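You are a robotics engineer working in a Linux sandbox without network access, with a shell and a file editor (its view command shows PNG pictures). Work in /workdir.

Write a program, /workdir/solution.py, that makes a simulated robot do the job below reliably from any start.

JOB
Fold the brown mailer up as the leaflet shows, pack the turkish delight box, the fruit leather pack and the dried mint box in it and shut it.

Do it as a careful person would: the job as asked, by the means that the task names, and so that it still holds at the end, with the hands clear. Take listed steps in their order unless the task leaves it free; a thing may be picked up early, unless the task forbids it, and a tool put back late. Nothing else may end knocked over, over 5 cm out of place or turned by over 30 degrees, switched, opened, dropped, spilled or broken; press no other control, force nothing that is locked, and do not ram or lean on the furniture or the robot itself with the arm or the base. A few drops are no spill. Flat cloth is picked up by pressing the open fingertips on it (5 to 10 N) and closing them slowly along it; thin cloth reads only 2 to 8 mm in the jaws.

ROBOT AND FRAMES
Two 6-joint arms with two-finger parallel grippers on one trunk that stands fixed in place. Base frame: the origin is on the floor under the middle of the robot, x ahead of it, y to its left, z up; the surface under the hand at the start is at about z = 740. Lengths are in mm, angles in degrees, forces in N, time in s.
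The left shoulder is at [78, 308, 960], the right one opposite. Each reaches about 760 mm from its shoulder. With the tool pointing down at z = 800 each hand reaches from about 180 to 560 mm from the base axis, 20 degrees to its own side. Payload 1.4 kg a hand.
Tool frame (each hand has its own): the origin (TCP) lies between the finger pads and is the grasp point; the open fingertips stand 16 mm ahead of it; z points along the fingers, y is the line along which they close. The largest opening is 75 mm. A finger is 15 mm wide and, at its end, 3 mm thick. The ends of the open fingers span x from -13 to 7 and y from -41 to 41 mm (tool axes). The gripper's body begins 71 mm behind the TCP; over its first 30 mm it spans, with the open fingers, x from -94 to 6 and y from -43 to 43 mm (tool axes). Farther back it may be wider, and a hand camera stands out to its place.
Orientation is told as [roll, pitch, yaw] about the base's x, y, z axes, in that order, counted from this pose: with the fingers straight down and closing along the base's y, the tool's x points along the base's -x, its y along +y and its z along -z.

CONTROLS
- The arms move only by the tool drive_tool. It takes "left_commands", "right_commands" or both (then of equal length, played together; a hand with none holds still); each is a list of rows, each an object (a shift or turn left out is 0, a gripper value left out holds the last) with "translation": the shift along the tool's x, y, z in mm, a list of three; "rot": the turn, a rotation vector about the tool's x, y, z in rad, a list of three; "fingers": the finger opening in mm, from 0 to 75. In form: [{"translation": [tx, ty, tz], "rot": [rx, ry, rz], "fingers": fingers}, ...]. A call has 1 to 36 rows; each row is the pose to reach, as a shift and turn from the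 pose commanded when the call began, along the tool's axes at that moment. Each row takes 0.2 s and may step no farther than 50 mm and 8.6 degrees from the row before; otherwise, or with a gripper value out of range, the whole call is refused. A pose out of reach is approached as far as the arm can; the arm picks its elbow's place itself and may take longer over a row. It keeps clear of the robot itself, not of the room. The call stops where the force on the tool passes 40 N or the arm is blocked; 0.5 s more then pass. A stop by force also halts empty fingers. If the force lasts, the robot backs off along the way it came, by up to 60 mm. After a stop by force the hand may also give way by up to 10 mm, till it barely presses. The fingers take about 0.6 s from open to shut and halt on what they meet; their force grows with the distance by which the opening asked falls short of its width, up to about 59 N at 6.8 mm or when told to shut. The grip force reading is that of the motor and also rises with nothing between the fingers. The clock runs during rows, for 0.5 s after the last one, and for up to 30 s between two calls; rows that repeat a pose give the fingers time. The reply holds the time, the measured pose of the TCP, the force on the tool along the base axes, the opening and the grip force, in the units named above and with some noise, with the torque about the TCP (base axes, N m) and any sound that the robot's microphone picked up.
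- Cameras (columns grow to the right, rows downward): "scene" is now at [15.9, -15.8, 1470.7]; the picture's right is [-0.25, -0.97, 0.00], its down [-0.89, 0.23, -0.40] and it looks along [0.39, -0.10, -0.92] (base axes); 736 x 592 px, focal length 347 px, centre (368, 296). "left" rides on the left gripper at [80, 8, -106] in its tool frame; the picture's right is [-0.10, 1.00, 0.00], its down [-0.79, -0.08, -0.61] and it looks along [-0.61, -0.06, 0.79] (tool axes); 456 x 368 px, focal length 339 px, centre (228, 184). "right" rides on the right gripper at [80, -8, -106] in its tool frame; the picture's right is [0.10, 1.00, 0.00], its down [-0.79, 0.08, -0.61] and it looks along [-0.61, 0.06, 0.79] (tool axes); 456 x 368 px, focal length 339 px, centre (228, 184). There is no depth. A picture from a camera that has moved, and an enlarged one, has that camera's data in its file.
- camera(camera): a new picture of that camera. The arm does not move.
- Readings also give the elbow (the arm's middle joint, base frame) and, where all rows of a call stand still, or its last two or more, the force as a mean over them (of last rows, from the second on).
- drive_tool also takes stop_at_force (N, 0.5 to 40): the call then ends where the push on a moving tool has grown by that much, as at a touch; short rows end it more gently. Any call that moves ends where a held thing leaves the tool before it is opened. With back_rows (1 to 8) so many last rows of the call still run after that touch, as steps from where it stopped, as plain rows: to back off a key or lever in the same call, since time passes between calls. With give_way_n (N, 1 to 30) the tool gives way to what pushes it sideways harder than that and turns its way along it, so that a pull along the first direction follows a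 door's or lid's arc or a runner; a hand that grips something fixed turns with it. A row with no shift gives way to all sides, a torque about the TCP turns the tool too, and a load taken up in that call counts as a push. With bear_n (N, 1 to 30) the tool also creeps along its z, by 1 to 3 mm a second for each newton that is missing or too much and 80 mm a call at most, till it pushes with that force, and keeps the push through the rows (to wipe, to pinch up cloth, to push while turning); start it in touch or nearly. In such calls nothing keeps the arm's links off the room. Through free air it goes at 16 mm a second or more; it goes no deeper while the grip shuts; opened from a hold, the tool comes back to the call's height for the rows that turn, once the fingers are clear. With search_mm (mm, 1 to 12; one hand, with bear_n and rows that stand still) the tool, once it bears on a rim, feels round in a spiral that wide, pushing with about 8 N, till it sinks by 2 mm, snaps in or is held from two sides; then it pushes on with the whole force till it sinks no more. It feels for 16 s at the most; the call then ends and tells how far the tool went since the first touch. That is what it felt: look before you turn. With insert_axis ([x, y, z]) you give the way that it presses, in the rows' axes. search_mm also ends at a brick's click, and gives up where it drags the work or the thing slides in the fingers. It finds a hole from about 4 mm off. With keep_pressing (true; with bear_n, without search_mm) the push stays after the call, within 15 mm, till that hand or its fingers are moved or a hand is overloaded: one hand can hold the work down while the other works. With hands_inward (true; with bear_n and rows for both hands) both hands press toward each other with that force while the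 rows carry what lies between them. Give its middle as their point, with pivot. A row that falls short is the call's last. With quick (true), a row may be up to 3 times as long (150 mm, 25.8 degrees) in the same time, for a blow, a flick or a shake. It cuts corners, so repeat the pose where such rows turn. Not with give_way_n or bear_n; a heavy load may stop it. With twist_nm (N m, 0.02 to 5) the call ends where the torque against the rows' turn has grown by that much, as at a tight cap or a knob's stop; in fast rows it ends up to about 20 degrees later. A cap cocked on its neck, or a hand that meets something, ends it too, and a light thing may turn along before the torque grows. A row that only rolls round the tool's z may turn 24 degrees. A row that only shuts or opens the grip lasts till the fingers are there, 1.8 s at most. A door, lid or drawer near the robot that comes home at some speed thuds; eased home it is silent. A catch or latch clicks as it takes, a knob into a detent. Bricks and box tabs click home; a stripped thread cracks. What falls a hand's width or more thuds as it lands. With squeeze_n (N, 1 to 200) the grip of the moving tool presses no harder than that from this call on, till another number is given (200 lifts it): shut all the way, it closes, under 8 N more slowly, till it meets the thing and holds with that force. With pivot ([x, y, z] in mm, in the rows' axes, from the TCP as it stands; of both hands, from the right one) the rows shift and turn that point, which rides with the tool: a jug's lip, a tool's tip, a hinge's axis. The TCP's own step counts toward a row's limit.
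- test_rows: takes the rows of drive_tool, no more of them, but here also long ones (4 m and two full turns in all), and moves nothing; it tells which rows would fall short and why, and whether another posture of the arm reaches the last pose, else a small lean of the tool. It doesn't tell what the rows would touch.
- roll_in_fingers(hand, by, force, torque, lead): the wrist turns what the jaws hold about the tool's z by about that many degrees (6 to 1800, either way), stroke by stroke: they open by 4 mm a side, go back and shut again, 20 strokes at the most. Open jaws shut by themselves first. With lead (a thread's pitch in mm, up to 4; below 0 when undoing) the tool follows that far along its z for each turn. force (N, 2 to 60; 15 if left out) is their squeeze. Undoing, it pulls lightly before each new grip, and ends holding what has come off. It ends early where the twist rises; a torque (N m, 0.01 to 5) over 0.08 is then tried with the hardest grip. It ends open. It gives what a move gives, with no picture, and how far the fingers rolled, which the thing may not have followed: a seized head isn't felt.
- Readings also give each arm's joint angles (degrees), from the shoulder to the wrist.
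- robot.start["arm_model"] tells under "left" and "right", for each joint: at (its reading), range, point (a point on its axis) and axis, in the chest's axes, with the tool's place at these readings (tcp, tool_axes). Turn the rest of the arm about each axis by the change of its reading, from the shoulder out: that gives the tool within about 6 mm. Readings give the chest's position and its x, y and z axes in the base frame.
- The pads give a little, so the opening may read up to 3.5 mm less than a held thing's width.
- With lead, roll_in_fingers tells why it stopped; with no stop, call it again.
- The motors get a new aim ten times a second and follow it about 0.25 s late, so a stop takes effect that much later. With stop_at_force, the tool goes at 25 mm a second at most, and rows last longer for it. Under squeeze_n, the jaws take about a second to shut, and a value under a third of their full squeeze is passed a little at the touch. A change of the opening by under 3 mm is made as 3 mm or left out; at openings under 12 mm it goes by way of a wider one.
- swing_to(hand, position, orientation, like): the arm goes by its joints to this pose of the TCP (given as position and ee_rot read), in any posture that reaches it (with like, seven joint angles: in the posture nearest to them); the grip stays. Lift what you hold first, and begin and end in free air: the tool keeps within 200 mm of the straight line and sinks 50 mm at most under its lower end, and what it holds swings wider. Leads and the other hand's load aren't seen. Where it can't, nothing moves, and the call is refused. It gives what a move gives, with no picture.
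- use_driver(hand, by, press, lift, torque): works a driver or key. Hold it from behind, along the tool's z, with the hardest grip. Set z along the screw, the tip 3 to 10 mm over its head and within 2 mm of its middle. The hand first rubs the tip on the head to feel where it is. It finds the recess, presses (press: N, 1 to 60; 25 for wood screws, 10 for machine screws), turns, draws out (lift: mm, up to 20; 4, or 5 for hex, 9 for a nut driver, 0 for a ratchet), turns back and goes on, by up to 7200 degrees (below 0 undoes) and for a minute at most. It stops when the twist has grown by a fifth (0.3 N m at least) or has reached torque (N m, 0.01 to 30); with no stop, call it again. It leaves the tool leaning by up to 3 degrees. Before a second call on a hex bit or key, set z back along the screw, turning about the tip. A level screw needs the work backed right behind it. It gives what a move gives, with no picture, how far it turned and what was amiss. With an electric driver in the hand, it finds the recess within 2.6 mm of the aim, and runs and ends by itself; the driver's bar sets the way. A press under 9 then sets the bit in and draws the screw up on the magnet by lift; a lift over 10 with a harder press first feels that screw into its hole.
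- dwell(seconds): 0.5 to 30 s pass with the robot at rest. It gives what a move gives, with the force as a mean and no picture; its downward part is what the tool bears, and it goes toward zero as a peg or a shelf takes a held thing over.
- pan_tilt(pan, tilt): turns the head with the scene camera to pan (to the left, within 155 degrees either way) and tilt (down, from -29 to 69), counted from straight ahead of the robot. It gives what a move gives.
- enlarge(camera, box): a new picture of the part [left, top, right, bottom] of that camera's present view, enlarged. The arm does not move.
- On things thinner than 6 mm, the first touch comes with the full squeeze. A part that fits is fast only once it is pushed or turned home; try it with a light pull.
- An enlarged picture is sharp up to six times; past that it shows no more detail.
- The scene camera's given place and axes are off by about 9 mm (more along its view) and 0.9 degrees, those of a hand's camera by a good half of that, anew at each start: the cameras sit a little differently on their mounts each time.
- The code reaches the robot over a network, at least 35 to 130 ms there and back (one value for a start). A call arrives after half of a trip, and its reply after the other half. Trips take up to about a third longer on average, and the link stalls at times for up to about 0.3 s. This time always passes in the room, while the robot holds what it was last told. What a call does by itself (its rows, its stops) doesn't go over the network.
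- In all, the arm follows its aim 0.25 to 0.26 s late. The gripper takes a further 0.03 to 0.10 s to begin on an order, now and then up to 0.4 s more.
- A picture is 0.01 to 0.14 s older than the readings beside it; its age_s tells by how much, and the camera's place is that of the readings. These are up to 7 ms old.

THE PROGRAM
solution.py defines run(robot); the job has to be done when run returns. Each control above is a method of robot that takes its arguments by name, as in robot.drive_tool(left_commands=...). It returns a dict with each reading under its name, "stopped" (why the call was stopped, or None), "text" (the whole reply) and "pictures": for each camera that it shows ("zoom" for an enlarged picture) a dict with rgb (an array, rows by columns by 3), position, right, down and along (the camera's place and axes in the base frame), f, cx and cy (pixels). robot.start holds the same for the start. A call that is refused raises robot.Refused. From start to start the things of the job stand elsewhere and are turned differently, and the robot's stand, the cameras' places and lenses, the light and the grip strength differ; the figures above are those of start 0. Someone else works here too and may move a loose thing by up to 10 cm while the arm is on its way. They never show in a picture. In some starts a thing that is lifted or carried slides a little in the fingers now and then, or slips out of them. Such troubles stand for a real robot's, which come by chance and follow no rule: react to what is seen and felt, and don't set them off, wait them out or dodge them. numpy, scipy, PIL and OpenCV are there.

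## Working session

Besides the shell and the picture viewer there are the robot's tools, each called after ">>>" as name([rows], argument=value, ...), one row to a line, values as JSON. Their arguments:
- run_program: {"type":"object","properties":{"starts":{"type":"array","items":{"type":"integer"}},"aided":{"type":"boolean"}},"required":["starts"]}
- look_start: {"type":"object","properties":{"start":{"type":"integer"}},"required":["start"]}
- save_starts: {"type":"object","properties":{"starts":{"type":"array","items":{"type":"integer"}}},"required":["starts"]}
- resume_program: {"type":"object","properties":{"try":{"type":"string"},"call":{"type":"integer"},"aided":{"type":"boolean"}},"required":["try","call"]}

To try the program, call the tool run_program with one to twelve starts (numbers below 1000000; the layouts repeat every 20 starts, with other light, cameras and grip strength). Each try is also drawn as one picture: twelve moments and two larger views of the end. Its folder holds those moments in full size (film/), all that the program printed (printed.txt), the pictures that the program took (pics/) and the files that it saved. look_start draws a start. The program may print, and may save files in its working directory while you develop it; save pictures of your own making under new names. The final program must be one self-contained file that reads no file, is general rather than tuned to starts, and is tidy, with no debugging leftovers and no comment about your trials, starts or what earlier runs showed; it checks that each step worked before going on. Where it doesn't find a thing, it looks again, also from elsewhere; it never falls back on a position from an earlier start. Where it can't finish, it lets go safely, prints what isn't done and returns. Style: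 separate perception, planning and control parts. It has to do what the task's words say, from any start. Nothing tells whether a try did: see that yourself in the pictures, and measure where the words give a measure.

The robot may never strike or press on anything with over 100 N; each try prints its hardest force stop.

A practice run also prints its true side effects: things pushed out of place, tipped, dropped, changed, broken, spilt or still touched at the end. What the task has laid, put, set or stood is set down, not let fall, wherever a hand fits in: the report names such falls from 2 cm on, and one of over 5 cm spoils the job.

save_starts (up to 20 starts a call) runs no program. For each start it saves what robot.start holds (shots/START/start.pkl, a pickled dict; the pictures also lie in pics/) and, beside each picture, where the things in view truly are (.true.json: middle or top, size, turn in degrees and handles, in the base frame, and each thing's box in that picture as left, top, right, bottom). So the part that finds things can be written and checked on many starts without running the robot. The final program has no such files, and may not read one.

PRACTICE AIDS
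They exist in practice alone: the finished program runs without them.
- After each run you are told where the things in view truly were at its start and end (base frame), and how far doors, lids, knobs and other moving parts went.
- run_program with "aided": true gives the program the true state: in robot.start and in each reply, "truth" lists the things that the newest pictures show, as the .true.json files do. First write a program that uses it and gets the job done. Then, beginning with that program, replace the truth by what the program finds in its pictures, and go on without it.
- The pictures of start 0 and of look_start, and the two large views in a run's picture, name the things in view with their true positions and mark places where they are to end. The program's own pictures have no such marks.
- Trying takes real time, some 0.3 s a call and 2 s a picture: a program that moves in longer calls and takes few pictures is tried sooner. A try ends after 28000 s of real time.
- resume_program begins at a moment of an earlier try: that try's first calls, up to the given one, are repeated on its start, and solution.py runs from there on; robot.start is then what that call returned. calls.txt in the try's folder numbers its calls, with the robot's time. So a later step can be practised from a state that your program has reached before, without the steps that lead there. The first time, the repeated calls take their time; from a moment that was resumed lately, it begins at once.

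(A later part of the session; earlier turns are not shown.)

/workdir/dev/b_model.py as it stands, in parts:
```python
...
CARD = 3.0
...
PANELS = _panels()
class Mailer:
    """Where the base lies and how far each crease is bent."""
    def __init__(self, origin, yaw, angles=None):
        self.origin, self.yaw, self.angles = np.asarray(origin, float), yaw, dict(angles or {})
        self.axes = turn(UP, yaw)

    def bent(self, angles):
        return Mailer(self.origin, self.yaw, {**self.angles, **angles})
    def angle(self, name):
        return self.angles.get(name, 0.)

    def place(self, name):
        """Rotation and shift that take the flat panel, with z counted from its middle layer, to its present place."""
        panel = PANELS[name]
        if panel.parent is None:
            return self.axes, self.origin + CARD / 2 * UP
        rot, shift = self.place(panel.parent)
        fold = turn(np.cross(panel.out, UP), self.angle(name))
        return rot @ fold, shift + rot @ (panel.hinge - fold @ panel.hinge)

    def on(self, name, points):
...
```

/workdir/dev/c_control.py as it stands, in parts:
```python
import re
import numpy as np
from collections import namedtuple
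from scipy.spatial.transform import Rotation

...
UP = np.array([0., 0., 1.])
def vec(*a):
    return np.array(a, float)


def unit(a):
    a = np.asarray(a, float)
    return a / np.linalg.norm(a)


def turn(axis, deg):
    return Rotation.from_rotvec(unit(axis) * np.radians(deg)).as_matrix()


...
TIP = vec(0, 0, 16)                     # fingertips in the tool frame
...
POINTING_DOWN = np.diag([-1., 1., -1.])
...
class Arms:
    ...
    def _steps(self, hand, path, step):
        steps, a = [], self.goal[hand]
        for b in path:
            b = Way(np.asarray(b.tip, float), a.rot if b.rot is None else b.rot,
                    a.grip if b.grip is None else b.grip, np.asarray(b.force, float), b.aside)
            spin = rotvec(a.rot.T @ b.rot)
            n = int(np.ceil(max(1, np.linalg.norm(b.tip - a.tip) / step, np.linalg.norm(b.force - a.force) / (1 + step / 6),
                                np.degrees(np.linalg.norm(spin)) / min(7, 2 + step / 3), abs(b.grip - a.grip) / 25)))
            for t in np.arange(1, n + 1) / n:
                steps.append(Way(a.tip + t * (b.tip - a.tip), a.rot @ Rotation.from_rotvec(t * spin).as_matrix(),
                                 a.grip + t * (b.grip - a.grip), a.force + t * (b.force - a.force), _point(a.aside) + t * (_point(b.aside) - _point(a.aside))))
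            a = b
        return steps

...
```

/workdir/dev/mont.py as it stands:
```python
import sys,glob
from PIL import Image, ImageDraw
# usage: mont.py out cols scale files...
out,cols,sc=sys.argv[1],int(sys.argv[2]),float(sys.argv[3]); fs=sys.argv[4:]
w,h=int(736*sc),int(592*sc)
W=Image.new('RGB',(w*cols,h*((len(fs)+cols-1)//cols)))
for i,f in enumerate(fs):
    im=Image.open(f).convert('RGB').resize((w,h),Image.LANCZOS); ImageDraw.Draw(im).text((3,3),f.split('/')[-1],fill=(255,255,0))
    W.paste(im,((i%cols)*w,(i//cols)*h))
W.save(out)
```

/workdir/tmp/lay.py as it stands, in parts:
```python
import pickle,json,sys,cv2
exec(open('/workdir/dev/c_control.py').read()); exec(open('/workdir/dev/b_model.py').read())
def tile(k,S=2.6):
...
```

>>> run_program(starts=[7,14,19,1,2,27], aided=true)

```text
start 7: the program ran to its end; ended at 130 s after 55 calls; force stops 0; side effects: none; picture: runs/081_start7/film.png
truly, at the start (base frame, mm): brown mailer middle [322.0, -32.0, 741.0], turned -76.0 degrees; turkish delight box middle [512.0, 265.0, 751.0], turned 23.0 degrees; brown mailer inside top [326.0, -31.0, 743.0], turned -76.0 degrees; fruit leather pack middle [563.0, 176.0, 749.0], turned 8.0 degrees; dried mint box middle [366.0, 329.0, 749.0], turned 113.0 degrees; brown mailer right outer wall middle [352.0, -155.0, 741.0], turned to -0.0 degrees (shut 90.0, open 0.0); brown mailer front wall middle [236.0, -53.0, 741.0], turned to 0.0 degrees (shut 90.0, open 0.0); brown mailer back wall middle [409.0, -11.0, 741.0], turned to -0.0 degrees (shut 90.0, open 0.0); brown mailer right front ear middle [265.0, -165.0, 741.0], turned to -0.0 degrees (shut 90.0, open 0.0); brown mailer right back ear middle [435.0, -123.0, 741.0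], turned to 0.0 degrees (shut 90.0, open 0.0); brown mailer right wall top middle [361.0, -189.0, 741.0], turned to 0.0 degrees (shut 90.0, open 0.0); brown mailer right inner wall middle [369.0, -224.0, 741.0], turned to 0.0 degrees (shut 90.0, open 0.0); brown mailer left outer wall middle [293.0, 90.0, 741.0], turned to -0.0 degrees (shut 90.0, open 0.0); brown mailer left inner wall middle [276.0, 159.0, 741.0], turned to 0.0 degrees (shut 90.0, open 0.0); brown mailer left front ear middle [210.0, 59.0, 741.0], turned to -0.0 degrees (shut 90.0, open 0.0); brown mailer left back ear middle [380.0, 100.0, 741.0], turned to 0.0 degrees (shut 90.0, open 0.0)
truly, at the end (base frame, mm): brown mailer middle [322.0, -32.0, 741.0], turned -76.0 degrees; turkish delight box middle [512.0, 265.0, 751.0], turned 23.0 degrees; brown mailer inside top [326.0, -31.0, 743.0], turned -76.0 degrees; fruit leather pack middle [563.0, 176.0, 749.0], turned 8.0 degrees; dried mint box middle [366.0, 329.0, 749.0], turned 113.0 degrees; brown mailer right inner wall middle [369.0, -224.0, 741.0], turned to 0.0 degrees (shut 90.0, open 0.0); brown mailer right front ear middle [265.0, -165.0, 741.0], turned to -0.0 degrees (shut 90.0, open 0.0); brown mailer left inner wall middle [276.0, 159.0, 741.0], turned to 0.0 degrees (shut 90.0, open 0.0); brown mailer right wall top middle [361.0, -189.0, 741.0], turned to 0.0 degrees (shut 90.0, open 0.0); brown mailer right outer wall middle [352.0, -155.0, 741.0], turned to -0.0 degrees (shut 90.0, open 0.0); brown mailer left wall top middle [284.0, 125.0, 741.0], turned to 0.0 degrees (shut 90.0, open 0.0); brown mailer left outer wall middle [293.0, 90.0, 741.0], turned to -0.0 degrees (shut 90.0, open 0.0); brown mailer left back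 ear middle [380.0, 100.0, 741.0], turned to 0.0 degrees (shut 90.0, open 0.0); brown mailer right back ear middle [435.0, -123.0, 741.0], turned to 0.0 degrees (shut 90.0, open 0.0); brown mailer left front ear middle [210.0, 59.0, 741.0], turned to -0.0 degrees (shut 90.0, open 0.0); brown mailer front wall middle [236.0, -53.0, 741.0], turned to 0.0 degrees (shut 90.0, open 0.0)
truly, parts that move: brown mailer right outer wall turns from 90 (shut) to 0 (open) degrees: -0 at the start, -0 to -0 on the way, -0 at the end; brown mailer front wall turns from 90 (shut) to 0 (open) degrees: 0 at the start, 0 to 0 on the way, 0 at the end; brown mailer back wall turns from 90 (shut) to 0 (open) degrees: -0 at the start, -0 to -0 on the way, -0 at the end; brown mailer right front ear turns from 90 (shut) to 0 (open) degrees: -0 at the start, -0 to -0 on the way, -0 at the end; brown mailer right back ear turns from 90 (shut) to 0 (open) degrees: 0 at the start, 0 to 0 on the way, 0 at the end; brown mailer right wall top turns from 90 (shut) to 0 (open) degrees: 0 at the start, 0 to 0 on the way, 0 at the end; brown mailer right inner wall turns from 90 (shut) to 0 (open) degrees: 0 at the start, 0 to 0 on the way, 0 at the end; brown mailer left outer wall turns from 90 (shut) to 0 (open) degrees: -0 at the start, -0 to -0 on the way, -0 at the end

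start 14: the program ran to its end; ended at 103 s after 56 calls; force stops 0; side effects: none; picture: runs/081_start14/film.png
truly, at the start (base frame, mm): brown mailer middle [281.0, -52.0, 741.0], turned -116.0 degrees; turkish delight box middle [480.0, 289.0, 751.0], turned 172.0 degrees; brown mailer inside top [284.0, -54.0, 743.0], turned -116.0 degrees; fruit leather pack middle [480.0, 106.0, 749.0], turned -180.0 degrees; dried mint box middle [213.0, 181.0, 749.0], turned -116.0 degrees; brown mailer front wall middle [201.0, -13.0, 741.0], turned to 0.0 degrees (shut 90.0, open 0.0); brown mailer back wall middle [361.0, -91.0, 741.0], turned to -0.0 degrees (shut 90.0, open 0.0); brown mailer right outer wall middle [225.0, -165.0, 741.0], turned to -0.0 degrees (shut 90.0, open 0.0); brown mailer left outer wall middle [336.0, 61.0, 741.0], turned to -0.0 degrees (shut 90.0, open 0.0); brown mailer left front ear middle [253.0, 90.0, 741.0], turned to -0.0 degrees (shut 90.0, open 0.0); brown mailer right back ear middle [309.0, -194.0, 741.0], turned to 0.0 degrees (shut 90.0, open 0.0); brown mailer left back ear middle [410.0, 13.0, 741.0], turned to 0.0 degrees (shut 90.0, open 0.0); brown mailer right wall top middle [210.0, -197.0, 741.0], turned to 0.0 degrees (shut 90.0, open 0.0); brown mailer left wall top middle [352.0, 93.0, 741.0], turned to 0.0 degrees (shut 90.0, open 0.0); brown mailer lid middle [439.0, -130.0, 741.0], turned to -0.0 degrees (shut 90.0, open 0.0); brown mailer right inner wall middle [194.0, -229.0, 741.0], turned to 0.0 degrees (shut 90.0, open 0.0)
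truly, at the end (base frame, mm): brown mailer middle [281.0, -52.0, 741.0], turned -116.0 degrees; turkish delight box middle [480.0, 289.0, 751.0], turned 172.0 degrees; brown mailer inside top [284.0, -54.0, 743.0], turned -116.0 degrees; fruit leather pack middle [480.0, 106.0, 749.0], turned -180.0 degrees; dried mint box middle [213.0, 181.0, 749.0], turned -116.0 degrees; brown mailer right inner wall middle [194.0, -229.0, 741.0], turned to 0.0 degrees (shut 90.0, open 0.0); brown mailer right wall top middle [210.0, -197.0, 741.0], turned to 0.0 degrees (shut 90.0, open 0.0); brown mailer right back ear middle [309.0, -194.0, 741.0], turned to 0.0 degrees (shut 90.0, open 0.0); brown mailer right outer wall middle [225.0, -165.0, 741.0], turned to -0.0 degrees (shut 90.0, open 0.0); brown mailer right lid wing middle [393.0, -225.0, 741.0], turned to 0.0 degrees (shut 90.0, open 0.0); brown mailer right front ear middle [152.0, -117.0, 741.0], turned to -0.0 degrees (shut 90.0, open 0.0); brown mailer left inner wall middle [368.0, 125.0, 741.0], turned to 0.0 degrees (shut 90.0, open 0.0); brown mailer left front ear middle [253.0, 90.0, 741.0], turned to -0.0 degrees (shut 90.0, open 0.0); brown mailer left wall top middle [352.0, 93.0, 741.0], turned to 0.0 degrees (shut 90.0, open 0.0); brown mailer back wall middle [361.0, -91.0, 741.0], turned to -0.0 degrees (shut 90.0, open 0.0); brown mailer lid middle [439.0, -130.0, 741.0], turned to -0.0 degrees (shut 90.0, open 0.0)
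truly, parts that move: brown mailer front wall turns from 90 (shut) to 0 (open) degrees: 0 at the start, 0 to 0 on the way, 0 at the end; brown mailer back wall turns from 90 (shut) to 0 (open) degrees: -0 at the start, -0 to -0 on the way, -0 at the end; brown mailer right outer wall turns from 90 (shut) to 0 (open) degrees: -0 at the start, -0 to -0 on the way, -0 at the end; brown mailer left outer wall turns from 90 (shut) to 0 (open) degrees: -0 at the start, -0 to -0 on the way, -0 at the end; brown mailer left front ear turns from 90 (shut) to 0 (open) degrees: -0 at the start, -0 to -0 on the way, -0 at the end; brown mailer right back ear turns from 90 (shut) to 0 (open) degrees: 0 at the start, 0 to 0 on the way, 0 at the end; brown mailer left back ear turns from 90 (shut) to 0 (open) degrees: 0 at the start, 0 to 0 on the way, 0 at the end; brown mailer right wall top turns from 90 (shut) to 0 (open) degrees: 0 at the start, 0 to 0 on the way, 0 at the end

start 19: the program ran to its end; ended at 115 s after 56 calls; force stops 0; side effects: none; picture: runs/081_start19/film.png
truly, at the start (base frame, mm): brown mailer middle [280.0, -77.0, 741.0], turned -86.0 degrees; turkish delight box middle [512.0, 194.0, 751.0], turned 132.0 degrees; brown mailer inside top [284.0, -76.0, 743.0], turned -86.0 degrees; fruit leather pack middle [415.0, 312.0, 749.0], turned -57.0 degrees; dried mint box middle [253.0, 246.0, 749.0], turned 36.0 degrees; brown mailer left outer wall middle [272.0, 49.0, 741.0], turned to -0.0 degrees (shut 90.0, open 0.0); brown mailer left wall top middle [269.0, 85.0, 741.0], turned to 0.0 degrees (shut 90.0, open 0.0); brown mailer left front ear middle [185.0, 32.0, 741.0], turned to -0.0 degrees (shut 90.0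, open 0.0); brown mailer left back ear middle [360.0, 44.0, 741.0], turned to 0.0 degrees (shut 90.0, open 0.0); brown mailer front wall middle [191.0, -82.0, 741.0], turned to 0.0 degrees (shut 90.0, open 0.0); brown mailer back wall middle [369.0, -71.0, 741.0], turned to -0.0 degrees (shut 90.0, open 0.0); brown mailer left inner wall middle [267.0, 120.0, 741.0], turned to 0.0 degrees (shut 90.0, open 0.0); brown mailer left lid wing middle [449.0, 41.0, 741.0], turned to 0.0 degrees (shut 90.0, open 0.0); brown mailer right outer wall middle [288.0, -202.0, 741.0], turned to -0.0 degrees (shut 90.0, open 0.0); brown mailer lid middle [456.0, -65.0, 741.0], turned to -0.0 degrees (shut 90.0, open 0.0); brown mailer right front ear middle [200.0, -197.0, 741.0], turned to -0.0 degrees (shut 90.0, open 0.0)
truly, at the end (base frame, mm): brown mailer middle [280.0, -77.0, 741.0], turned -86.0 degrees; turkish delight box middle [512.0, 194.0, 751.0], turned 132.0 degrees; brown mailer inside top [284.0, -76.0, 743.0], turned -86.0 degrees; fruit leather pack middle [415.0, 312.0, 749.0], turned -57.0 degrees; dried mint box middle [253.0, 246.0, 749.0], turned 36.0 degrees; brown mailer right inner wall middle [293.0, -273.0, 741.0], turned to 0.0 degrees (shut 90.0, open 0.0); brown mailer right wall top middle [290.0, -238.0, 741.0], turned to 0.0 degrees (shut 90.0, open 0.0); brown mailer right outer wall middle [288.0, -202.0, 741.0], turned to -0.0 degrees (shut 90.0, open 0.0); brown mailer right front ear middle [200.0, -197.0, 741.0], turned to -0.0 degrees (shut 90.0, open 0.0); brown mailer right back ear middle [375.0, -185.0, 741.0], turned to 0.0 degrees (shut 90.0, open 0.0); brown mailer left inner wall middle [267.0, 120.0, 741.0], turned to 0.0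 degrees (shut 90.0, open 0.0); brown mailer left wall top middle [269.0, 85.0, 741.0], turned to 0.0 degrees (shut 90.0, open 0.0); brown mailer front wall middle [191.0, -82.0, 741.0], turned to 0.0 degrees (shut 90.0, open 0.0); brown mailer right lid wing middle [463.0, -171.0, 741.0], turned to 0.0 degrees (shut 90.0, open 0.0); brown mailer left outer wall middle [272.0, 49.0, 741.0], turned to -0.0 degrees (shut 90.0, open 0.0); brown mailer back wall middle [369.0, -71.0, 741.0], turned to -0.0 degrees (shut 90.0, open 0.0)
truly, parts that move: brown mailer left outer wall turns from 90 (shut) to 0 (open) degrees: -0 at the start, -0 to -0 on the way, -0 at the end; brown mailer left wall top turns from 90 (shut) to 0 (open) degrees: 0 at the start, 0 to 0 on the way, 0 at the end; brown mailer left front ear turns from 90 (shut) to 0 (open) degrees: -0 at the start, -0 to -0 on the way, -0 at the end; brown mailer left back ear turns from 90 (shut) to 0 (open) degrees: 0 at the start, 0 to 0 on the way, 0 at the end; brown mailer front wall turns from 90 (shut) to 0 (open) degrees: 0 at the start, 0 to 0 on the way, 0 at the end; brown mailer back wall turns from 90 (shut) to 0 (open) degrees: -0 at the start, -0 to -0 on the way, -0 at the end; brown mailer left inner wall turns from 90 (shut) to 0 (open) degrees: 0 at the start, 0 to 0 on the way, 0 at the end; brown mailer left lid wing turns from 90 (shut) to 0 (open) degrees: 0 at the start, 0 to 0 on the way, 0 at the end

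start 1: the program ran to its end; ended at 117 s after 54 calls; force stops 0; side effects: none; picture: runs/081_start1/film.png
truly, at the start (base frame, mm): brown mailer middle [326.0, -112.0, 741.0], turned -99.0 degrees; turkish delight box middle [628.0, -1.0, 751.0], turned 85.0 degrees; brown mailer inside top [330.0, -112.0, 743.0], turned -99.0 degrees; fruit leather pack middle [519.0, 47.0, 749.0], turned 124.0 degrees; dried mint box middle [420.0, 210.0, 749.0], turned 102.0 degrees; brown mailer left inner wall middle [357.0, 83.0, 741.0], turned to 0.0 degrees (shut 90.0, open 0.0); brown mailer right outer wall middle [306.0, -236.0, 741.0], turned to -0.0 degrees (shut 90.0, open 0.0); brown mailer right back ear middle [394.0, -239.0, 741.0], turned to 0.0 degrees (shut 90.0, open 0.0); brown mailer left wall top middle [351.0, 48.0, 741.0], turned to 0.0 degrees (shut 90.0, open 0.0); brown mailer right wall top middle [301.0, -271.0, 741.0], turned to 0.0 degrees (shut 90.0, open 0.0); brown mailer left outer wall middle [345.0, 13.0, 741.0], turned to -0.0 degrees (shut 90.0, open 0.0); brown mailer back wall middle [414.0, -125.0, 741.0], turned to -0.0 degrees (shut 90.0, open 0.0); brown mailer left front ear middle [257.0, 16.0, 741.0], turned to -0.0 degrees (shut 90.0, open 0.0); brown mailer right inner wall middle [295.0, -306.0, 741.0], turned to 0.0 degrees (shut 90.0, open 0.0); brown mailer right front ear middle [221.0, -211.0, 741.0], turned to -0.0 degrees (shut 90.0, open 0.0); brown mailer front wall middle [238.0, -98.0, 741.0], turned to -0.0 degrees (shut 90.0, open 0.0)
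truly, at the end (base frame, mm): brown mailer middle [326.0, -112.0, 741.0], turned -99.0 degrees; turkish delight box middle [628.0, -1.0, 751.0], turned 85.0 degrees; brown mailer inside top [330.0, -112.0, 743.0], turned -99.0 degrees; fruit leather pack middle [519.0, 47.0, 749.0], turned 124.0 degrees; dried mint box middle [420.0, 210.0, 749.0], turned 102.0 degrees; brown mailer right inner wall middle [295.0, -306.0, 741.0], turned to 0.0 degrees (shut 90.0, open 0.0); brown mailer right wall top middle [301.0, -271.0, 741.0], turned to 0.0 degrees (shut 90.0, open 0.0); brown mailer right outer wall middle [306.0, -236.0, 741.0], turned to -0.0 degrees (shut 90.0, open 0.0); brown mailer right front ear middle [221.0, -211.0, 741.0], turned to -0.0 degrees (shut 90.0, open 0.0); brown mailer right back ear middle [394.0, -239.0, 741.0], turned to 0.0 degrees (shut 90.0, open 0.0); brown mailer front wall middle [238.0, -98.0, 741.0], turned to -0.0 degrees (shut 90.0, open 0.0); brown mailer right lid wing middle [484.0, -244.0, 741.0], turned to 0.0 degrees (shut 90.0, open 0.0); brown mailer back wall middle [414.0, -125.0, 741.0], turned to -0.0 degrees (shut 90.0, open 0.0); brown mailer left inner wall middle [357.0, 83.0, 741.0], turned to 0.0 degrees (shut 90.0, open 0.0); brown mailer left wall top middle [351.0, 48.0, 741.0], turned to 0.0 degrees (shut 90.0, open 0.0); brown mailer lid middle [500.0, -139.0, 741.0], turned to -0.0 degrees (shut 90.0, open 0.0)
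truly, parts that move: brown mailer left inner wall turns from 90 (shut) to 0 (open) degrees: 0 at the start, 0 to 0 on the way, 0 at the end; brown mailer right outer wall turns from 90 (shut) to 0 (open) degrees: -0 at the start, -0 to -0 on the way, -0 at the end; brown mailer right back ear turns from 90 (shut) to 0 (open) degrees: 0 at the start, 0 to 0 on the way, 0 at the end; brown mailer left wall top turns from 90 (shut) to 0 (open) degrees: 0 at the start, 0 to 0 on the way, 0 at the end; brown mailer right wall top turns from 90 (shut) to 0 (open) degrees: 0 at the start, 0 to 0 on the way, 0 at the end; brown mailer left outer wall turns from 90 (shut) to 0 (open) degrees: -0 at the start, -0 to -0 on the way, -0 at the end; brown mailer back wall turns from 90 (shut) to 0 (open) degrees: -0 at the start, -0 to -0 on the way, -0 at the end; brown mailer left front ear turns from 90 (shut) to 0 (open) degrees: -0 at the start, -0 to -0 on the way, -0 at the end

start 2: the program ran to its end; ended at 112 s after 54 calls; force stops 0; side effects: none; picture: runs/081_start2/film.png
truly, at the start (base frame, mm): brown mailer middle [331.0, -126.0, 741.0], turned -108.0 degrees; turkish delight box middle [601.0, 68.0, 751.0], turned -82.0 degrees; brown mailer inside top [335.0, -127.0, 743.0], turned -108.0 degrees; fruit leather pack middle [485.0, 133.0, 749.0], turned -136.0 degrees; dried mint box middle [359.0, 171.0, 749.0], turned -12.0 degrees; brown mailer right outer wall middle [293.0, -246.0, 741.0], turned to -0.0 degrees (shut 90.0, open 0.0); brown mailer right back ear middle [380.0, -262.0, 741.0], turned to 0.0 degrees (shut 90.0, open 0.0); brown mailer back wall middle [416.0, -153.0, 741.0], turned to -0.0 degrees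 (shut 90.0, open 0.0); brown mailer right wall top middle [282.0, -280.0, 741.0], turned to 0.0 degrees (shut 90.0, open 0.0); brown mailer left inner wall middle [392.0, 62.0, 741.0], turned to 0.0 degrees (shut 90.0, open 0.0); brown mailer left front ear middle [283.0, 11.0, 741.0], turned to -0.0 degrees (shut 90.0, open 0.0); brown mailer left wall top middle [381.0, 28.0, 741.0], turned to 0.0 degrees (shut 90.0, open 0.0); brown mailer right front ear middle [213.0, -208.0, 741.0], turned to -0.0 degrees (shut 90.0, open 0.0); brown mailer front wall middle [247.0, -98.0, 741.0], turned to 0.0 degrees (shut 90.0, open 0.0); brown mailer right inner wall middle [271.0, -313.0, 741.0], turned to 0.0 degrees (shut 90.0, open 0.0); brown mailer right lid wing middle [467.0, -281.0, 741.0], turned to 0.0 degrees (shut 90.0, open 0.0)
truly, at the end (base frame, mm): brown mailer middle [331.0, -126.0, 741.0], turned -108.0 degrees; turkish delight box middle [601.0, 68.0, 751.0], turned -82.0 degrees; brown mailer inside top [335.0, -127.0, 743.0], turned -108.0 degrees; fruit leather pack middle [485.0, 133.0, 749.0], turned -136.0 degrees; dried mint box middle [359.0, 171.0, 749.0], turned -12.0 degrees; brown mailer right inner wall middle [271.0, -313.0, 741.0], turned to 0.0 degrees (shut 90.0, open 0.0); brown mailer right wall top middle [282.0, -280.0, 741.0], turned to 0.0 degrees (shut 90.0, open 0.0); brown mailer right outer wall middle [293.0, -246.0, 741.0], turned to -0.0 degrees (shut 90.0, open 0.0); brown mailer right front ear middle [213.0, -208.0, 741.0], turned to -0.0 degrees (shut 90.0, open 0.0); brown mailer right back ear middle [380.0, -262.0, 741.0], turned to 0.0 degrees (shut 90.0, open 0.0); brown mailer right lid wing middle [467.0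, -281.0, 741.0], turned to 0.0 degrees (shut 90.0, open 0.0); brown mailer front wall middle [247.0, -98.0, 741.0], turned to 0.0 degrees (shut 90.0, open 0.0); brown mailer back wall middle [416.0, -153.0, 741.0], turned to -0.0 degrees (shut 90.0, open 0.0); brown mailer lid middle [499.0, -180.0, 741.0], turned to -0.0 degrees (shut 90.0, open 0.0); brown mailer left inner wall middle [392.0, 62.0, 741.0], turned to 0.0 degrees (shut 90.0, open 0.0); brown mailer left front ear middle [283.0, 11.0, 741.0], turned to -0.0 degrees (shut 90.0, open 0.0)
truly, parts that move: brown mailer right outer wall turns from 90 (shut) to 0 (open) degrees: -0 at the start, -0 to -0 on the way, -0 at the end; brown mailer right back ear turns from 90 (shut) to 0 (open) degrees: 0 at the start, 0 to 0 on the way, 0 at the end; brown mailer back wall turns from 90 (shut) to 0 (open) degrees: -0 at the start, -0 to -0 on the way, -0 at the end; brown mailer right wall top turns from 90 (shut) to 0 (open) degrees: 0 at the start, 0 to 0 on the way, 0 at the end; brown mailer left inner wall turns from 90 (shut) to 0 (open) degrees: 0 at the start, 0 to 0 on the way, 0 at the end; brown mailer left front ear turns from 90 (shut) to 0 (open) degrees: -0 at the start, -0 to -0 on the way, -0 at the end; brown mailer left wall top turns from 90 (shut) to 0 (open) degrees: 0 at the start, 0 to 0 on the way, 0 at the end; brown mailer right front ear turns from 90 (shut) to 0 (open) degrees: -0 at the start, -0 to -0 on the way, -0 at the end

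start 27: the program ran to its end; ended at 132 s after 55 calls; force stops 0; side effects: none; picture: runs/081_start27/film.png
truly, at the start (base frame, mm): brown mailer middle [322.0, -32.0, 741.0], turned -76.0 degrees; turkish delight box middle [512.0, 265.0, 751.0], turned 23.0 degrees; brown mailer inside top [326.0, -31.0, 743.0], turned -76.0 degrees; fruit leather pack middle [563.0, 176.0, 749.0], turned 8.0 degrees; dried mint box middle [366.0, 329.0, 749.0], turned 113.0 degrees; brown mailer front wall middle [236.0, -53.0, 741.0], turned to 0.0 degrees (shut 90.0, open 0.0); brown mailer left front ear middle [210.0, 59.0, 741.0], turned to -0.0 degrees (shut 90.0, open 0.0); brown mailer left inner wall middle [276.0, 159.0, 741.0], turned to 0.0 degrees (shut 90.0, open 0.0); brown mailer left outer wall middle [293.0, 90.0, 741.0], turned to -0.0 degrees (shut 90.0, open 0.0); brown mailer back wall middle [409.0, -11.0, 741.0], turned to -0.0 degrees (shut 90.0, open 0.0); brown mailer right front ear middle [265.0, -165.0, 741.0], turned to -0.0 degrees (shut 90.0, open 0.0); brown mailer left wall top middle [284.0, 125.0, 741.0], turned to 0.0 degrees (shut 90.0, open 0.0); brown mailer right outer wall middle [352.0, -155.0, 741.0], turned to -0.0 degrees (shut 90.0, open 0.0); brown mailer left back ear middle [380.0, 100.0, 741.0], turned to 0.0 degrees (shut 90.0, open 0.0); brown mailer right wall top middle [361.0, -189.0, 741.0], turned to 0.0 degrees (shut 90.0, open 0.0); brown mailer right back ear middle [435.0, -123.0, 741.0], turned to 0.0 degrees (shut 90.0, open 0.0)
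truly, at the end (base frame, mm): brown mailer middle [322.0, -32.0, 741.0], turned -76.0 degrees; turkish delight box middle [512.0, 265.0, 751.0], turned 23.0 degrees; brown mailer inside top [326.0, -31.0, 743.0], turned -76.0 degrees; fruit leather pack middle [563.0, 176.0, 749.0], turned 8.0 degrees; dried mint box middle [366.0, 329.0, 749.0], turned 113.0 degrees; brown mailer right inner wall middle [369.0, -224.0, 741.0], turned to 0.0 degrees (shut 90.0, open 0.0); brown mailer right front ear middle [265.0, -165.0, 741.0], turned to -0.0 degrees (shut 90.0, open 0.0); brown mailer left inner wall middle [276.0, 159.0, 741.0], turned to 0.0 degrees (shut 90.0, open 0.0); brown mailer right wall top middle [361.0, -189.0, 741.0], turned to 0.0 degrees (shut 90.0, open 0.0); brown mailer right outer wall middle [352.0, -155.0, 741.0], turned to -0.0 degrees (shut 90.0, open 0.0); brown mailer left wall top middle [284.0, 125.0, 741.0], turned to 0.0 degrees (shut 90.0, open 0.0); brown mailer left outer wall middle [293.0, 90.0, 741.0], turned to -0.0 degrees (shut 90.0, open 0.0); brown mailer left back ear middle [380.0, 100.0, 741.0], turned to 0.0 degrees (shut 90.0, open 0.0); brown mailer right back ear middle [435.0, -123.0, 741.0], turned to 0.0 degrees (shut 90.0, open 0.0); brown mailer left front ear middle [210.0, 59.0, 741.0], turned to -0.0 degrees (shut 90.0, open 0.0); brown mailer front wall middle [236.0, -53.0, 741.0], turned to 0.0 degrees (shut 90.0, open 0.0)
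truly, parts that move: brown mailer front wall turns from 90 (shut) to 0 (open) degrees: 0 at the start, 0 to 0 on the way, 0 at the end; brown mailer left front ear turns from 90 (shut) to 0 (open) degrees: -0 at the start, -0 to -0 on the way, -0 at the end; brown mailer left inner wall turns from 90 (shut) to 0 (open) degrees: 0 at the start, 0 to 0 on the way, 0 at the end; brown mailer left outer wall turns from 90 (shut) to 0 (open) degrees: -0 at the start, -0 to -0 on the way, -0 at the end; brown mailer back wall turns from 90 (shut) to 0 (open) degrees: -0 at the start, -0 to -0 on the way, -0 at the end; brown mailer right front ear turns from 90 (shut) to 0 (open) degrees: -0 at the start, -0 to -0 on the way, -0 at the end; brown mailer left wall top turns from 90 (shut) to 0 (open) degrees: 0 at the start, 0 to 0 on the way, 0 at the end; brown mailer right outer wall turns from 90 (shut) to 0 (open) degrees: -0 at the start, -0 to -0 on the way, -0 at the end
```

```bash
cd /workdir; ls runs | tail -6
```

```text
081_start1
081_start14
081_start19
081_start2
081_start27
081_start7
```

```bash
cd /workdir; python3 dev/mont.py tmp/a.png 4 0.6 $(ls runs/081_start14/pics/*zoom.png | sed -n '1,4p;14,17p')
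```

```text
(no output)
```

View /workdir/tmp/a.png

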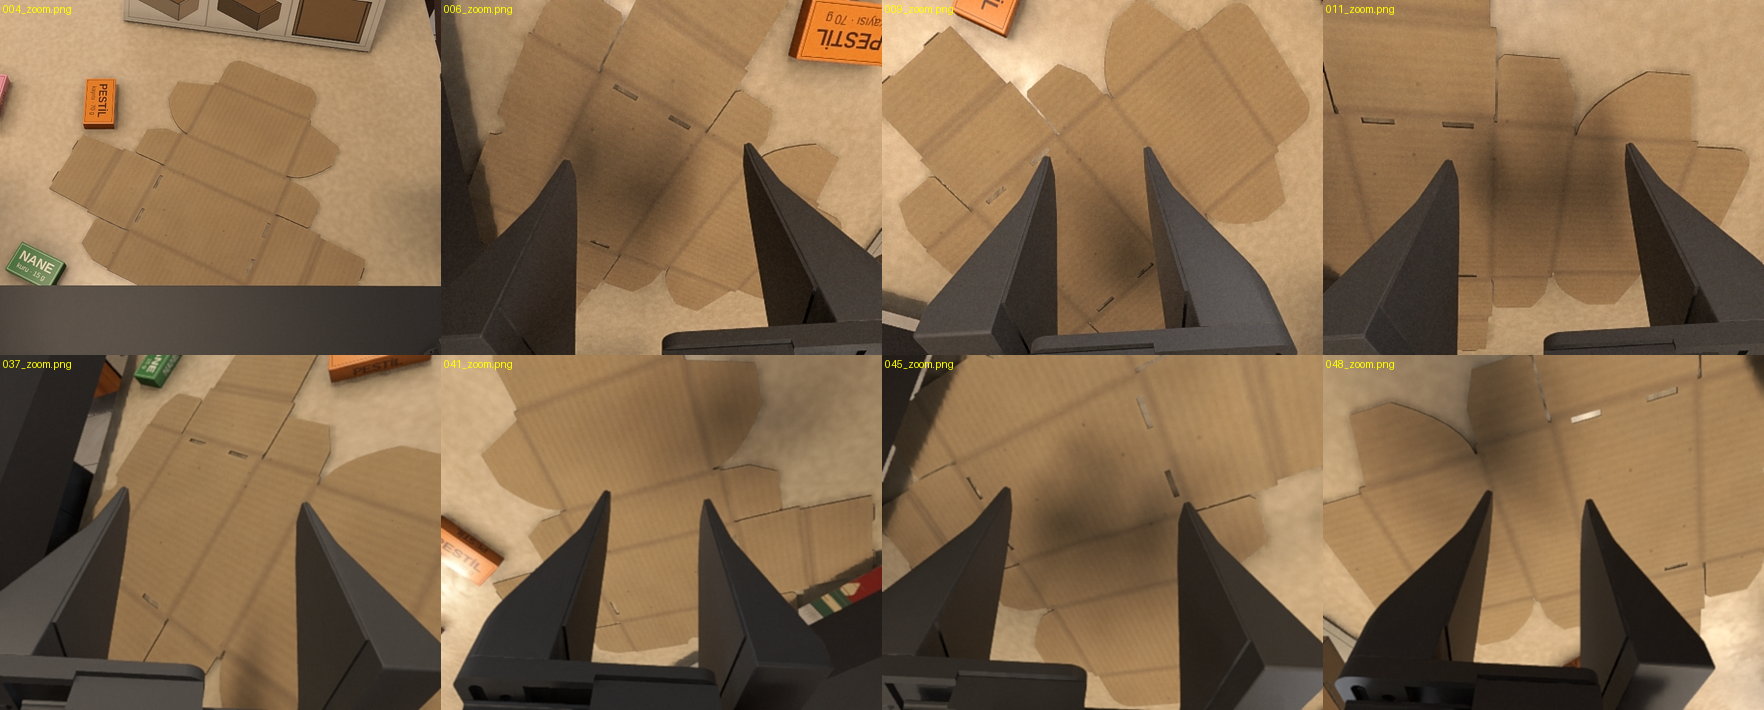

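```bash
cd /workdir; cat > dev/p_fit.py <<'E'


# ---------------------------------------------------------------- perception

class View:
    """A picture and the camera that took it."""

    def __init__(self, picture):
        self.rgb = np.asarray(picture['rgb'], np.float32)
        self.place = np.array(picture['position'], float)
        self.axes = Rotation.from_matrix(np.column_stack([picture[k] for k in ('right', 'down', 'along')])).as_matrix()
        self.f, self.centre = picture['f'], vec(picture['cx'], picture['cy']) - .5
        self.light = np.log(self.rgb.mean(2) + 12)
        smooth = np.log(cv2.GaussianBlur(self.rgb, (0, 0), 1.5) + 3)
        self.warmth = smooth[..., 0] - smooth[..., 2]
        self.greenness = smooth[..., 1] - (smooth[..., 0] + smooth[..., 2]) / 2
        tan = (self.warmth > .3) & (np.abs(self.greenness - .05) < .08) & (self.light > 4.5)
        self.tan = np.percentile(self.warmth[tan], 30) if tan.any() else .5
        grey = cv2.morphologyEx((self.warmth < self.tan - .22).astype(np.uint8), cv2.MORPH_OPEN, np.ones((5, 5)))
        self.clear = cv2.distanceTransform(np.pad(1 - grey, 1), cv2.DIST_L2, 3)[1:-1, 1:-1]

    def moved(self, rot, shift):
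        """The same picture from a camera that is turned about the origin and then shifted."""
        view = copy.copy(self)
        view.place, view.axes = rot @ self.place + shift, rot @ self.axes
        return view

    def project(self, points):
        local = (np.asarray(points) - self.place) @ self.axes
        return self.centre + self.f * local[..., :2] / np.maximum(local[..., 2:], 1)

    def ray(self, pixels):
        flat = (np.asarray(pixels, float) - self.centre) / self.f
        return np.concatenate([flat, np.ones_like(flat[..., :1])], -1) @ self.axes.T

    def at_height(self, pixels, z):
        ray = self.ray(pixels)
        return self.place + ray * ((z - self.place[2]) / ray[..., 2:])


def sample(image, pixels):
    pixels = np.asarray(pixels, np.float32)
    flat = pixels.reshape(-1, pixels.shape[-2], 2)
    return cv2.remap(image, flat, None, cv2.INTER_LINEAR, borderMode=cv2.BORDER_REPLICATE).reshape(pixels.shape[:-1] + image.shape[2:])


def inside(outline, points):
    """How far points lie inside a convex outline."""
    along = np.roll(outline, -1, 0)[:, :2] - outline[:, :2]
    normal = np.column_stack([-along[:, 1], along[:, 0]]) / np.linalg.norm(along, axis=1)[:, None]
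    normal *= np.sign(normal[0] @ (outline.mean(0) - outline[0])[:2])
    return (points[..., :2] @ normal.T - (outline[:, :2] * normal).sum(1)).min(-1)


def _rims(spacing=5):
    """Points along the cut edges and creases of the blank: panel, place, direction, outward direction, is a crease."""
    rims = []
    for index, (name, panel) in enumerate(PANELS.items()):
        children = [p for p in PANELS.values() if p.parent == name]
        for a, b in zip(panel.outline, np.roll(panel.outline, -1, 0)):
            out = np.cross(unit(b - a), UP)
            out *= np.sign(out @ (a - panel.outline.mean(0)))
            n = max(1, int(np.linalg.norm(b - a) / spacing))
            for point in a + np.outer(np.arange(.5, n) / n, b - a):
                if not any(inside(child.outline, point + out) > 0 for child in children):
                    rims.append((index, point, unit(b - a), out, out @ panel.out < -.999))
    return [np.array(column) for column in zip(*rims)]


RIM_PANEL, RIM_POINT, RIM_ALONG, RIM_OUT, RIM_CREASE = _rims()


class Outline:
    """The edges of the mailer that a camera would see, and how well the picture bears them out."""

    def __init__(self, view, box, margin=3):
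        places = [box.place(name) for name in PANELS]
        rot = np.array([r for r, _ in places])[RIM_PANEL]
        middle = np.einsum('nij,nj->ni', rot, RIM_POINT) + np.array([s for _, s in places])[RIM_PANEL]
        pixels = view.project(middle)
        along = view.project(middle + np.einsum('nij,nj->ni', rot, RIM_ALONG)) - pixels
        length = np.linalg.norm(along, axis=1)
        normal = along[:, ::-1] * [1, -1] / length[:, None]
        across = ((view.project(middle + np.einsum('nij,nj->ni', rot, RIM_OUT)) - pixels) * normal).sum(1)
        normal *= np.where(across < 0, -1, 1)[:, None]
        face = np.sign(((view.project(middle + rot[:, :, 2]) - pixels) * normal).sum(1))
        towards = np.sign(((view.place - middle) * rot[:, :, 2]).sum(1))
        scale = view.f / np.linalg.norm(middle - view.place, axis=1)

        def card_depth(px):
            ray, nearest = view.ray(px), np.full(len(px), np.inf)
            for (r, shift), panel in zip(places, PANELS.values()):
                start, way = (view.place - shift) @ r, ray @ r
                depth = -start[2] / np.where(np.abs(way[:, 2]) < 1e-6, 1e-6, way[:, 2])
                nearest = np.where(inside(panel.outline, start + way * depth[:, None]) > 0, np.minimum(nearest, depth), nearest)
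            return nearest
        depth = (middle - view.place) @ view.axes[:, 2]
        seen = (card_depth(pixels) > depth - 6) & (length > .35 * scale) & (sample(view.clear, pixels) > margin)
        on_table = np.isinf(card_depth(pixels + normal * 4 * scale[:, None]))
        self.keep = np.flatnonzero(seen)
        self.on_table, self.normal, self.scale = on_table[seen], normal[seen], scale[seen]
        self.panel, self.crease = RIM_PANEL[seen], RIM_CREASE[seen]
        bend = np.abs([box.angle(name) for name in PANELS])[self.panel]
        self.groove = self.crease & (bend < 25)
        self.points = RIM_POINT[seen] + np.outer(np.where(on_table, face, towards * RIM_CREASE)[seen] * CARD / 2, UP)

    def pixels(self, view, box):
        places = [box.place(name) for name in PANELS]
        rot, shift = (np.array(part)[self.panel] for part in zip(*places))
        return view.project(np.einsum('nij,nj->ni', rot, self.points) + shift)

    def strength(self, view, pixels, blur):
        """From 0 to 1 for each edge point, for any number of proposed places of them."""
        light = cv2.GaussianBlur(view.light, (0, 0), blur)
        slope = np.dstack([cv2.Sobel(light, cv2.CV_32F, 1, 0), cv2.Sobel(light, cv2.CV_32F, 0, 1)]) * (blur / 8)
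        slope[view.clear < 2 * blur] = 0
        slope = sample(slope, pixels)
        across = (slope * self.normal).sum(-1)
        along = np.abs((slope * self.normal[:, ::-1] * [1, -1]).sum(-1))
        step = np.maximum(np.where(self.on_table, across, np.abs(across)) - along, 0) * ~self.groove
        return step / (step + .03)

    def offsets(self, view, pixels, reach):
        """How far along its normal each edge is found in the picture, and how clearly."""
        steps = np.arange(-reach - 8, reach + 8.1, .5)
        tangent = self.normal[:, ::-1] * [1, -1] * self.scale[:, None]
        line = pixels[:, None] + steps[:, None] * self.normal[:, None]
        profile = np.mean([sample(view.light, line + t * tangent[:, None]) for t in (-2, -1, 0, 1, 2)], 0)
        step = gaussian_filter1d(profile, 2, order=1) * 4
        groove = gaussian_filter1d(profile, max(2., 3.5 * np.median(self.scale)), order=2) * (3.5 * np.median(self.scale)) ** 2 * 3
        dark = gaussian_filter1d(profile, 2.5, order=2) * 6
        response = np.where(self.groove[:, None], groove, np.where(self.on_table[:, None], step, np.maximum(np.abs(step), 1.5 * dark)))
        response = np.where((np.abs(steps) <= reach) & (sample(view.clear, line) > 4), response, 0)
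        best = (response * (1 - .5 * (steps / reach) ** 2)).argmax(1)
        peak = np.maximum(response[np.arange(len(best)), best], 0)
        return steps[best], peak / (peak + .05) * (np.abs(steps[best]) < reach - .4)


def linearised(scene, x, which):
    """The outline for these parameters, its pixels, and their change with each of the named parameters."""
    view, box = scene(x)
    outline = Outline(view, box)
    pixels = outline.pixels(view, box)
    return view, outline, pixels, np.array([(outline.pixels(*scene(x + .1 * np.eye(len(x))[i])) - pixels) / .1 for i in which])


def search(scene, x, spans, blur):
    """The best parameters on a grid round x; scene(x) gives a view and a mailer."""
    which = np.flatnonzero(spans)
    view, outline, pixels, change = linearised(scene, x, which)
    if len(pixels) < 20:
        return x, 0.
    speed = np.sqrt((change ** 2).sum(2).mean(1))
    grid = np.stack(np.meshgrid(*[np.linspace(-s, s, 2 * int(s * v / (1.3 * blur)) + 3) for s, v in zip(np.asarray(spans)[which], speed)]), -1).reshape(-1, len(which))
    scores = np.concatenate([outline.strength(view, pixels + np.tensordot(part, change, 1), blur).mean(1)
                             for part in np.array_split(grid, len(grid) // 8000 + 1)])
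    best = x.copy()
    best[which] += grid[scores.argmax()]
    return best, scores.max()


def polish(scene, x, prior, spread, reaches=(9, 6, 4, 3)):
    """Least squares on the edges found near the outline, held to the prior by its spread. Also gives the information matrix."""
    which = np.flatnonzero(spread)
    x, firmness = x.copy(), np.diag(np.asarray(spread, float)[which] ** -2)
    information = firmness
    for reach in reaches:
        view, outline, pixels, change = linearised(scene, x, which)
        if len(pixels) < 10:
            break
        offset, weight = outline.offsets(view, pixels, reach)
        jacobian, move = (change * outline.normal).sum(2).T, np.zeros(len(which))
        for _ in range(5):
            w = weight ** 2 / (1 + ((offset - jacobian @ move) / (reach / 4)) ** 2) ** 2 / 4
            information = jacobian.T @ (w[:, None] * jacobian) + firmness
            move = np.linalg.solve(information, jacobian.T @ (w * offset) + firmness @ (prior - x)[which])
        x[which] += move
    return x, information
E
python3 - <<'E'
import re
p='/workdir/dev/c_control.py'; s=open(p).read()
s=s.replace("import re\nimport numpy as np\nfrom collections import namedtuple\nfrom scipy.spatial.transform import Rotation","import copy\nimport re\nfrom collections import namedtuple\n\nimport cv2\nimport numpy as np\nfrom scipy.ndimage import gaussian_filter1d\nfrom scipy.spatial.transform import Rotation")
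s=s.replace("""    return Rotation.from_rotvec(unit(axis) * np.radians(deg)).as_matrix()
""","""    return cv2.Rodrigues(unit(axis) * np.radians(deg))[0]


def spin(degrees):
    return cv2.Rodrigues(np.radians(np.asarray(degrees, float)))[0]
""")
s=s.replace("spin = rotvec","twist = rotvec").replace("norm(spin)","norm(twist)").replace("t * spin)","t * twist)")
open(p,'w').write(s)
p='/workdir/dev/b_model.py'; s=open(p).read()
s=s.replace("""        self.axes = turn(UP, yaw)
""","""        self.axes = turn(UP, yaw)
        self._places = {'base': (self.axes, self.origin + CARD / 2 * UP)}
""")
s=s.replace("""        panel = PANELS[name]
        if panel.parent is None:
            return self.axes, self.origin + CARD / 2 * UP
        rot, shift = self.place(panel.parent)
        fold = turn(np.cross(panel.out, UP), self.angle(name))
        return rot @ fold, shift + rot @ (panel.hinge - fold @ panel.hinge)
""","""        if name not in self._places:
            panel = PANELS[name]
            rot, shift = self.place(panel.parent)
            fold = turn((panel.out[1], -panel.out[0], 0), self.angle(name))
            self._places[name] = rot @ fold, shift + rot @ (panel.hinge - fold @ panel.hinge)
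        return self._places[name]
""")
open(p,'w').write(s)
E
cat > dev/t_cal.py <<'E'
import pickle,sys,time
for f in ('c_control','b_model','p_fit'): exec(open(f'/workdir/dev/{f}.py').read())
np.set_printoptions(precision=1, suppress=True, linewidth=200)
def true_box(T):
    P=[];Q=[]
    for n,p in PANELS.items():
        t=T.get('brown mailer '+n)
        if t and 'pivot' in t and ('outer' in n or 'inner' in n or 'top' in n or n in('lid','tuck flap','front wall','back wall')): P.append(p.hinge[:2]); Q.append(t['pivot'][:2])
    P.append((0,0)); Q.append(T['brown mailer']['centre'][:2]); P=np.array(P,float); Q=np.array(Q,float); a=P-P.mean(0); b=Q-Q.mean(0)
    yaw=np.degrees(np.arctan2((a[:,0]*b[:,1]-a[:,1]*b[:,0]).sum(),(a*b).sum())); o=Q.mean(0)-turn(UP,yaw)[:2,:2]@P.mean(0)
    return Mailer((*o,740),yaw)
def draw(view,box):
    im=view.rgb.astype(np.uint8).copy(); im[view.clear==0]//=2; o=Outline(view,box)
    for p,t,g in zip(o.pixels(view,box),o.on_table,o.groove): cv2.circle(im,(int(p[0]*8),int(p[1]*8)),10,(0,0,255) if g else (255,0,0) if t else (0,255,0),-1,cv2.LINE_AA,3)
    return im
def tile(ims,cols,sc=.6,name='/workdir/tmp/a.png'):
    ims=[cv2.resize(i,None,fx=sc,fy=sc,interpolation=cv2.INTER_AREA) for i in ims]; ims+=[ims[0]*0]*(-len(ims)%cols)
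    cv2.imwrite(name,np.vstack([np.hstack(ims[i:i+cols]) for i in range(0,len(ims),cols)])[:,:,::-1])
def camfit(view,box,pivot,span=7):
    scene=lambda x:(view.moved(spin(view.axes@x[:3]),pivot+x[3:]-spin(view.axes@x[:3])@pivot),box)
    x,sc=search(scene,np.zeros(6),[span*1.4,span*1.4,span,0,0,0],4)
    x,I=polish(scene,x,np.zeros(6),[4,4,4,10,10,10],(14,10,7,5,4,3)); v=scene(x)[0]; o=Outline(v,box)
    return x,v,sc,o.strength(v,o.pixels(v,box),1.2)[~o.groove].mean(),np.sqrt(np.diag(np.linalg.inv(I)))
if __name__=='__main__':
  out={}
  for k in sys.argv[1:]:
    D=pickle.load(open(f'/workdir/runs/081_start{k}/cal.pkl','rb')); box=true_box(D[0][2]); ims=[]; out[k]=[]
    v=View(D[1][1]); x,v2,sc,q,sd=camfit(v,box,v.place,2); print('scene',x,round(sc,2),round(q,2),sd); ims.append(draw(v2,box))
    for h,p,r,aim in D[2:]:
        v=View(p); R=Rotation.from_euler('xyz',r[h+'_ee_rot'],degrees=True).as_matrix()@POINTING_DOWN; tip=r[h+'_position']+R@TIP; t=time.time()
        x,v2,sc,q,sd=camfit(v,box,tip); print(h[0],R.T@v.axes@x[:3],x[3:],round(sc,2),round(q,2),sd[3:],round(time.time()-t,1)); ims.append(draw(v2,box))
        out[k].append((h,tip,R,v.axes@x[:3],x[3:],q,sd,r,aim))
    tile(ims[:5]+ims[13:16],4)
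  pickle.dump(out,open('/workdir/tmp/calfit.pkl','wb'))
E
python3 dev/t_cal.py 14
```

```text
scene [ -0.1  -0.4   0.1   4.7  -1.  -16.4] 0.2 0.48 [0.3 0.3 0.1 3.  4.9 2.2]
l [-2.9  0.3  0.7] [ 3.6 -0.1 -2.8] 0.16 0.35 [1.1 0.8 1.1] 0.2
l [-0.7  2.3  0.7] [ 4.7 -3.8  2.5] 0.2 0.5 [1.3 1.3 0.6] 0.1
l [-2.1  2.1  1.3] [ 3.  -2.  -0.2] 0.18 0.48 [0.7 0.5 0.8] 0.1
l [-1.6  2.2  1. ] [ 4.7 -1.1 -1.1] 0.15 0.43 [0.7 0.7 0.8] 0.1
l [-3.1  1.2  0.6] [ 1.4 -1.3 -1.4] 0.18 0.5 [0.8 0.9 1. ] 0.1
l [-2.8  0.7  1.1] [ 2.  -0.  -3.4] 0.14 0.4 [0.8 0.6 1. ] 0.1
l [-2.8  0.5  0.9] [ 3.   1.3 -2.6] 0.16 0.33 [0.9 0.6 1.2] 0.2
l [-2.4  1.5  1.3] [ 2.2 -0.2 -1.8] 0.22 0.44 [0.9 0.7 1.1] 0.2
l [-2.7  1.4  0.8] [ 2.4  0.5 -3.2] 0.15 0.45 [0.8 0.7 0.8] 0.1
l [-2.3  1.6  1.1] [ 2.3 -1.9 -3. ] 0.24 0.51 [0.7 0.6 0.7] 0.1
l [-0.3  2.3  1.2] [ 4.8 -4.  -0.9] 0.1 0.42 [0.7 1.  1. ] 0.1
l [-1.5 -2.5  2. ] [-10.6  -3.6  -7.8] 0.17 0.46 [0.7 0.9 1.2] 0.1
r [ 1.7 -1.1  4.1] [ 7.7 -3.  -1.4] 0.18 0.54 [1.2 1.2 1.3] 0.1
r [-4.6 -0.   1.1] [ -1.2 -12.4  -6.1] 0.18 0.45 [1.3 1.2 0.9] 0.2
r [1.2 1.9 9. ] [-12.2   5.8   4.3] 0.07 0.14 [3.  2.2 4. ] 0.1
r [0.9 4.4 1.5] [ 1.  -7.   3.3] 0.14 0.39 [0.9 1.  1.2] 0.1
r [-3.8  2.1  1. ] [-2.6 -9.7 -2. ] 0.1 0.33 [1.1 0.7 1.4] 0.2
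r [-1.4  3.1  1.6] [  6.  -14.5   2.1] 0.13 0.33 [1.1 1.  1. ] 0.2
r [-2.3  3.2  1.2] [ -2.1 -10.6   2.5] 0.09 0.35 [0.9 0.7 0.9] 0.1
r [0.4 3.5 2.1] [-1.1 -7.5  4.1] 0.16 0.33 [0.9 0.8 1.1] 0.2
r [-3.8  0.4 -0.4] [  8.5 -21.6  -0.9] 0.09 0.36 [1.3 1.4 1.1] 0.1
r [-2.9  2.9 -0.8] [  8.7 -14.1   2.8] 0.15 0.43 [1.7 2.  0.7] 0.1
r [-9.9 -2.3  1. ] [-10.2   0.1   3.9] 0.07 0.13 [3.9 1.9 3.5] 0.1
r [-3.5  4.2  6.3] [-3.5 -1.4 -0.6] 0.09 0.24 [1.7 1.3 2.8] 0.1Traceback (most recent call last):
  File "/workdir/dev/t_cal.py", line 33, in <module>
    tile(ims[:5]+ims[13:16],4)
    ~~~~^^^^^^^^^^^^^^^^^^^^^^
  File "/workdir/dev/t_cal.py", line 18, in tile
    cv2.imwrite(name,np.vstack([np.hstack(ims[i:i+cols]) for i in range(0,len(ims),cols)])[:,:,::-1])
                                ~~~~~~~~~^^^^^^^^^^^^^^^
    return _nx.concatenate(arrs, 1, dtype=dtype, casting=casting)
           ~~~~~~~~~~~~~~~^^^^^^^^^^^^^^^^^^^^^^^^^^^^^^^^^^^^^^^
ValueError: all the input array dimensions except for the concatenation axis must match exactly, but along dimension 0, the array at index 0 has size 355 and the array at index 1 has size 221
```

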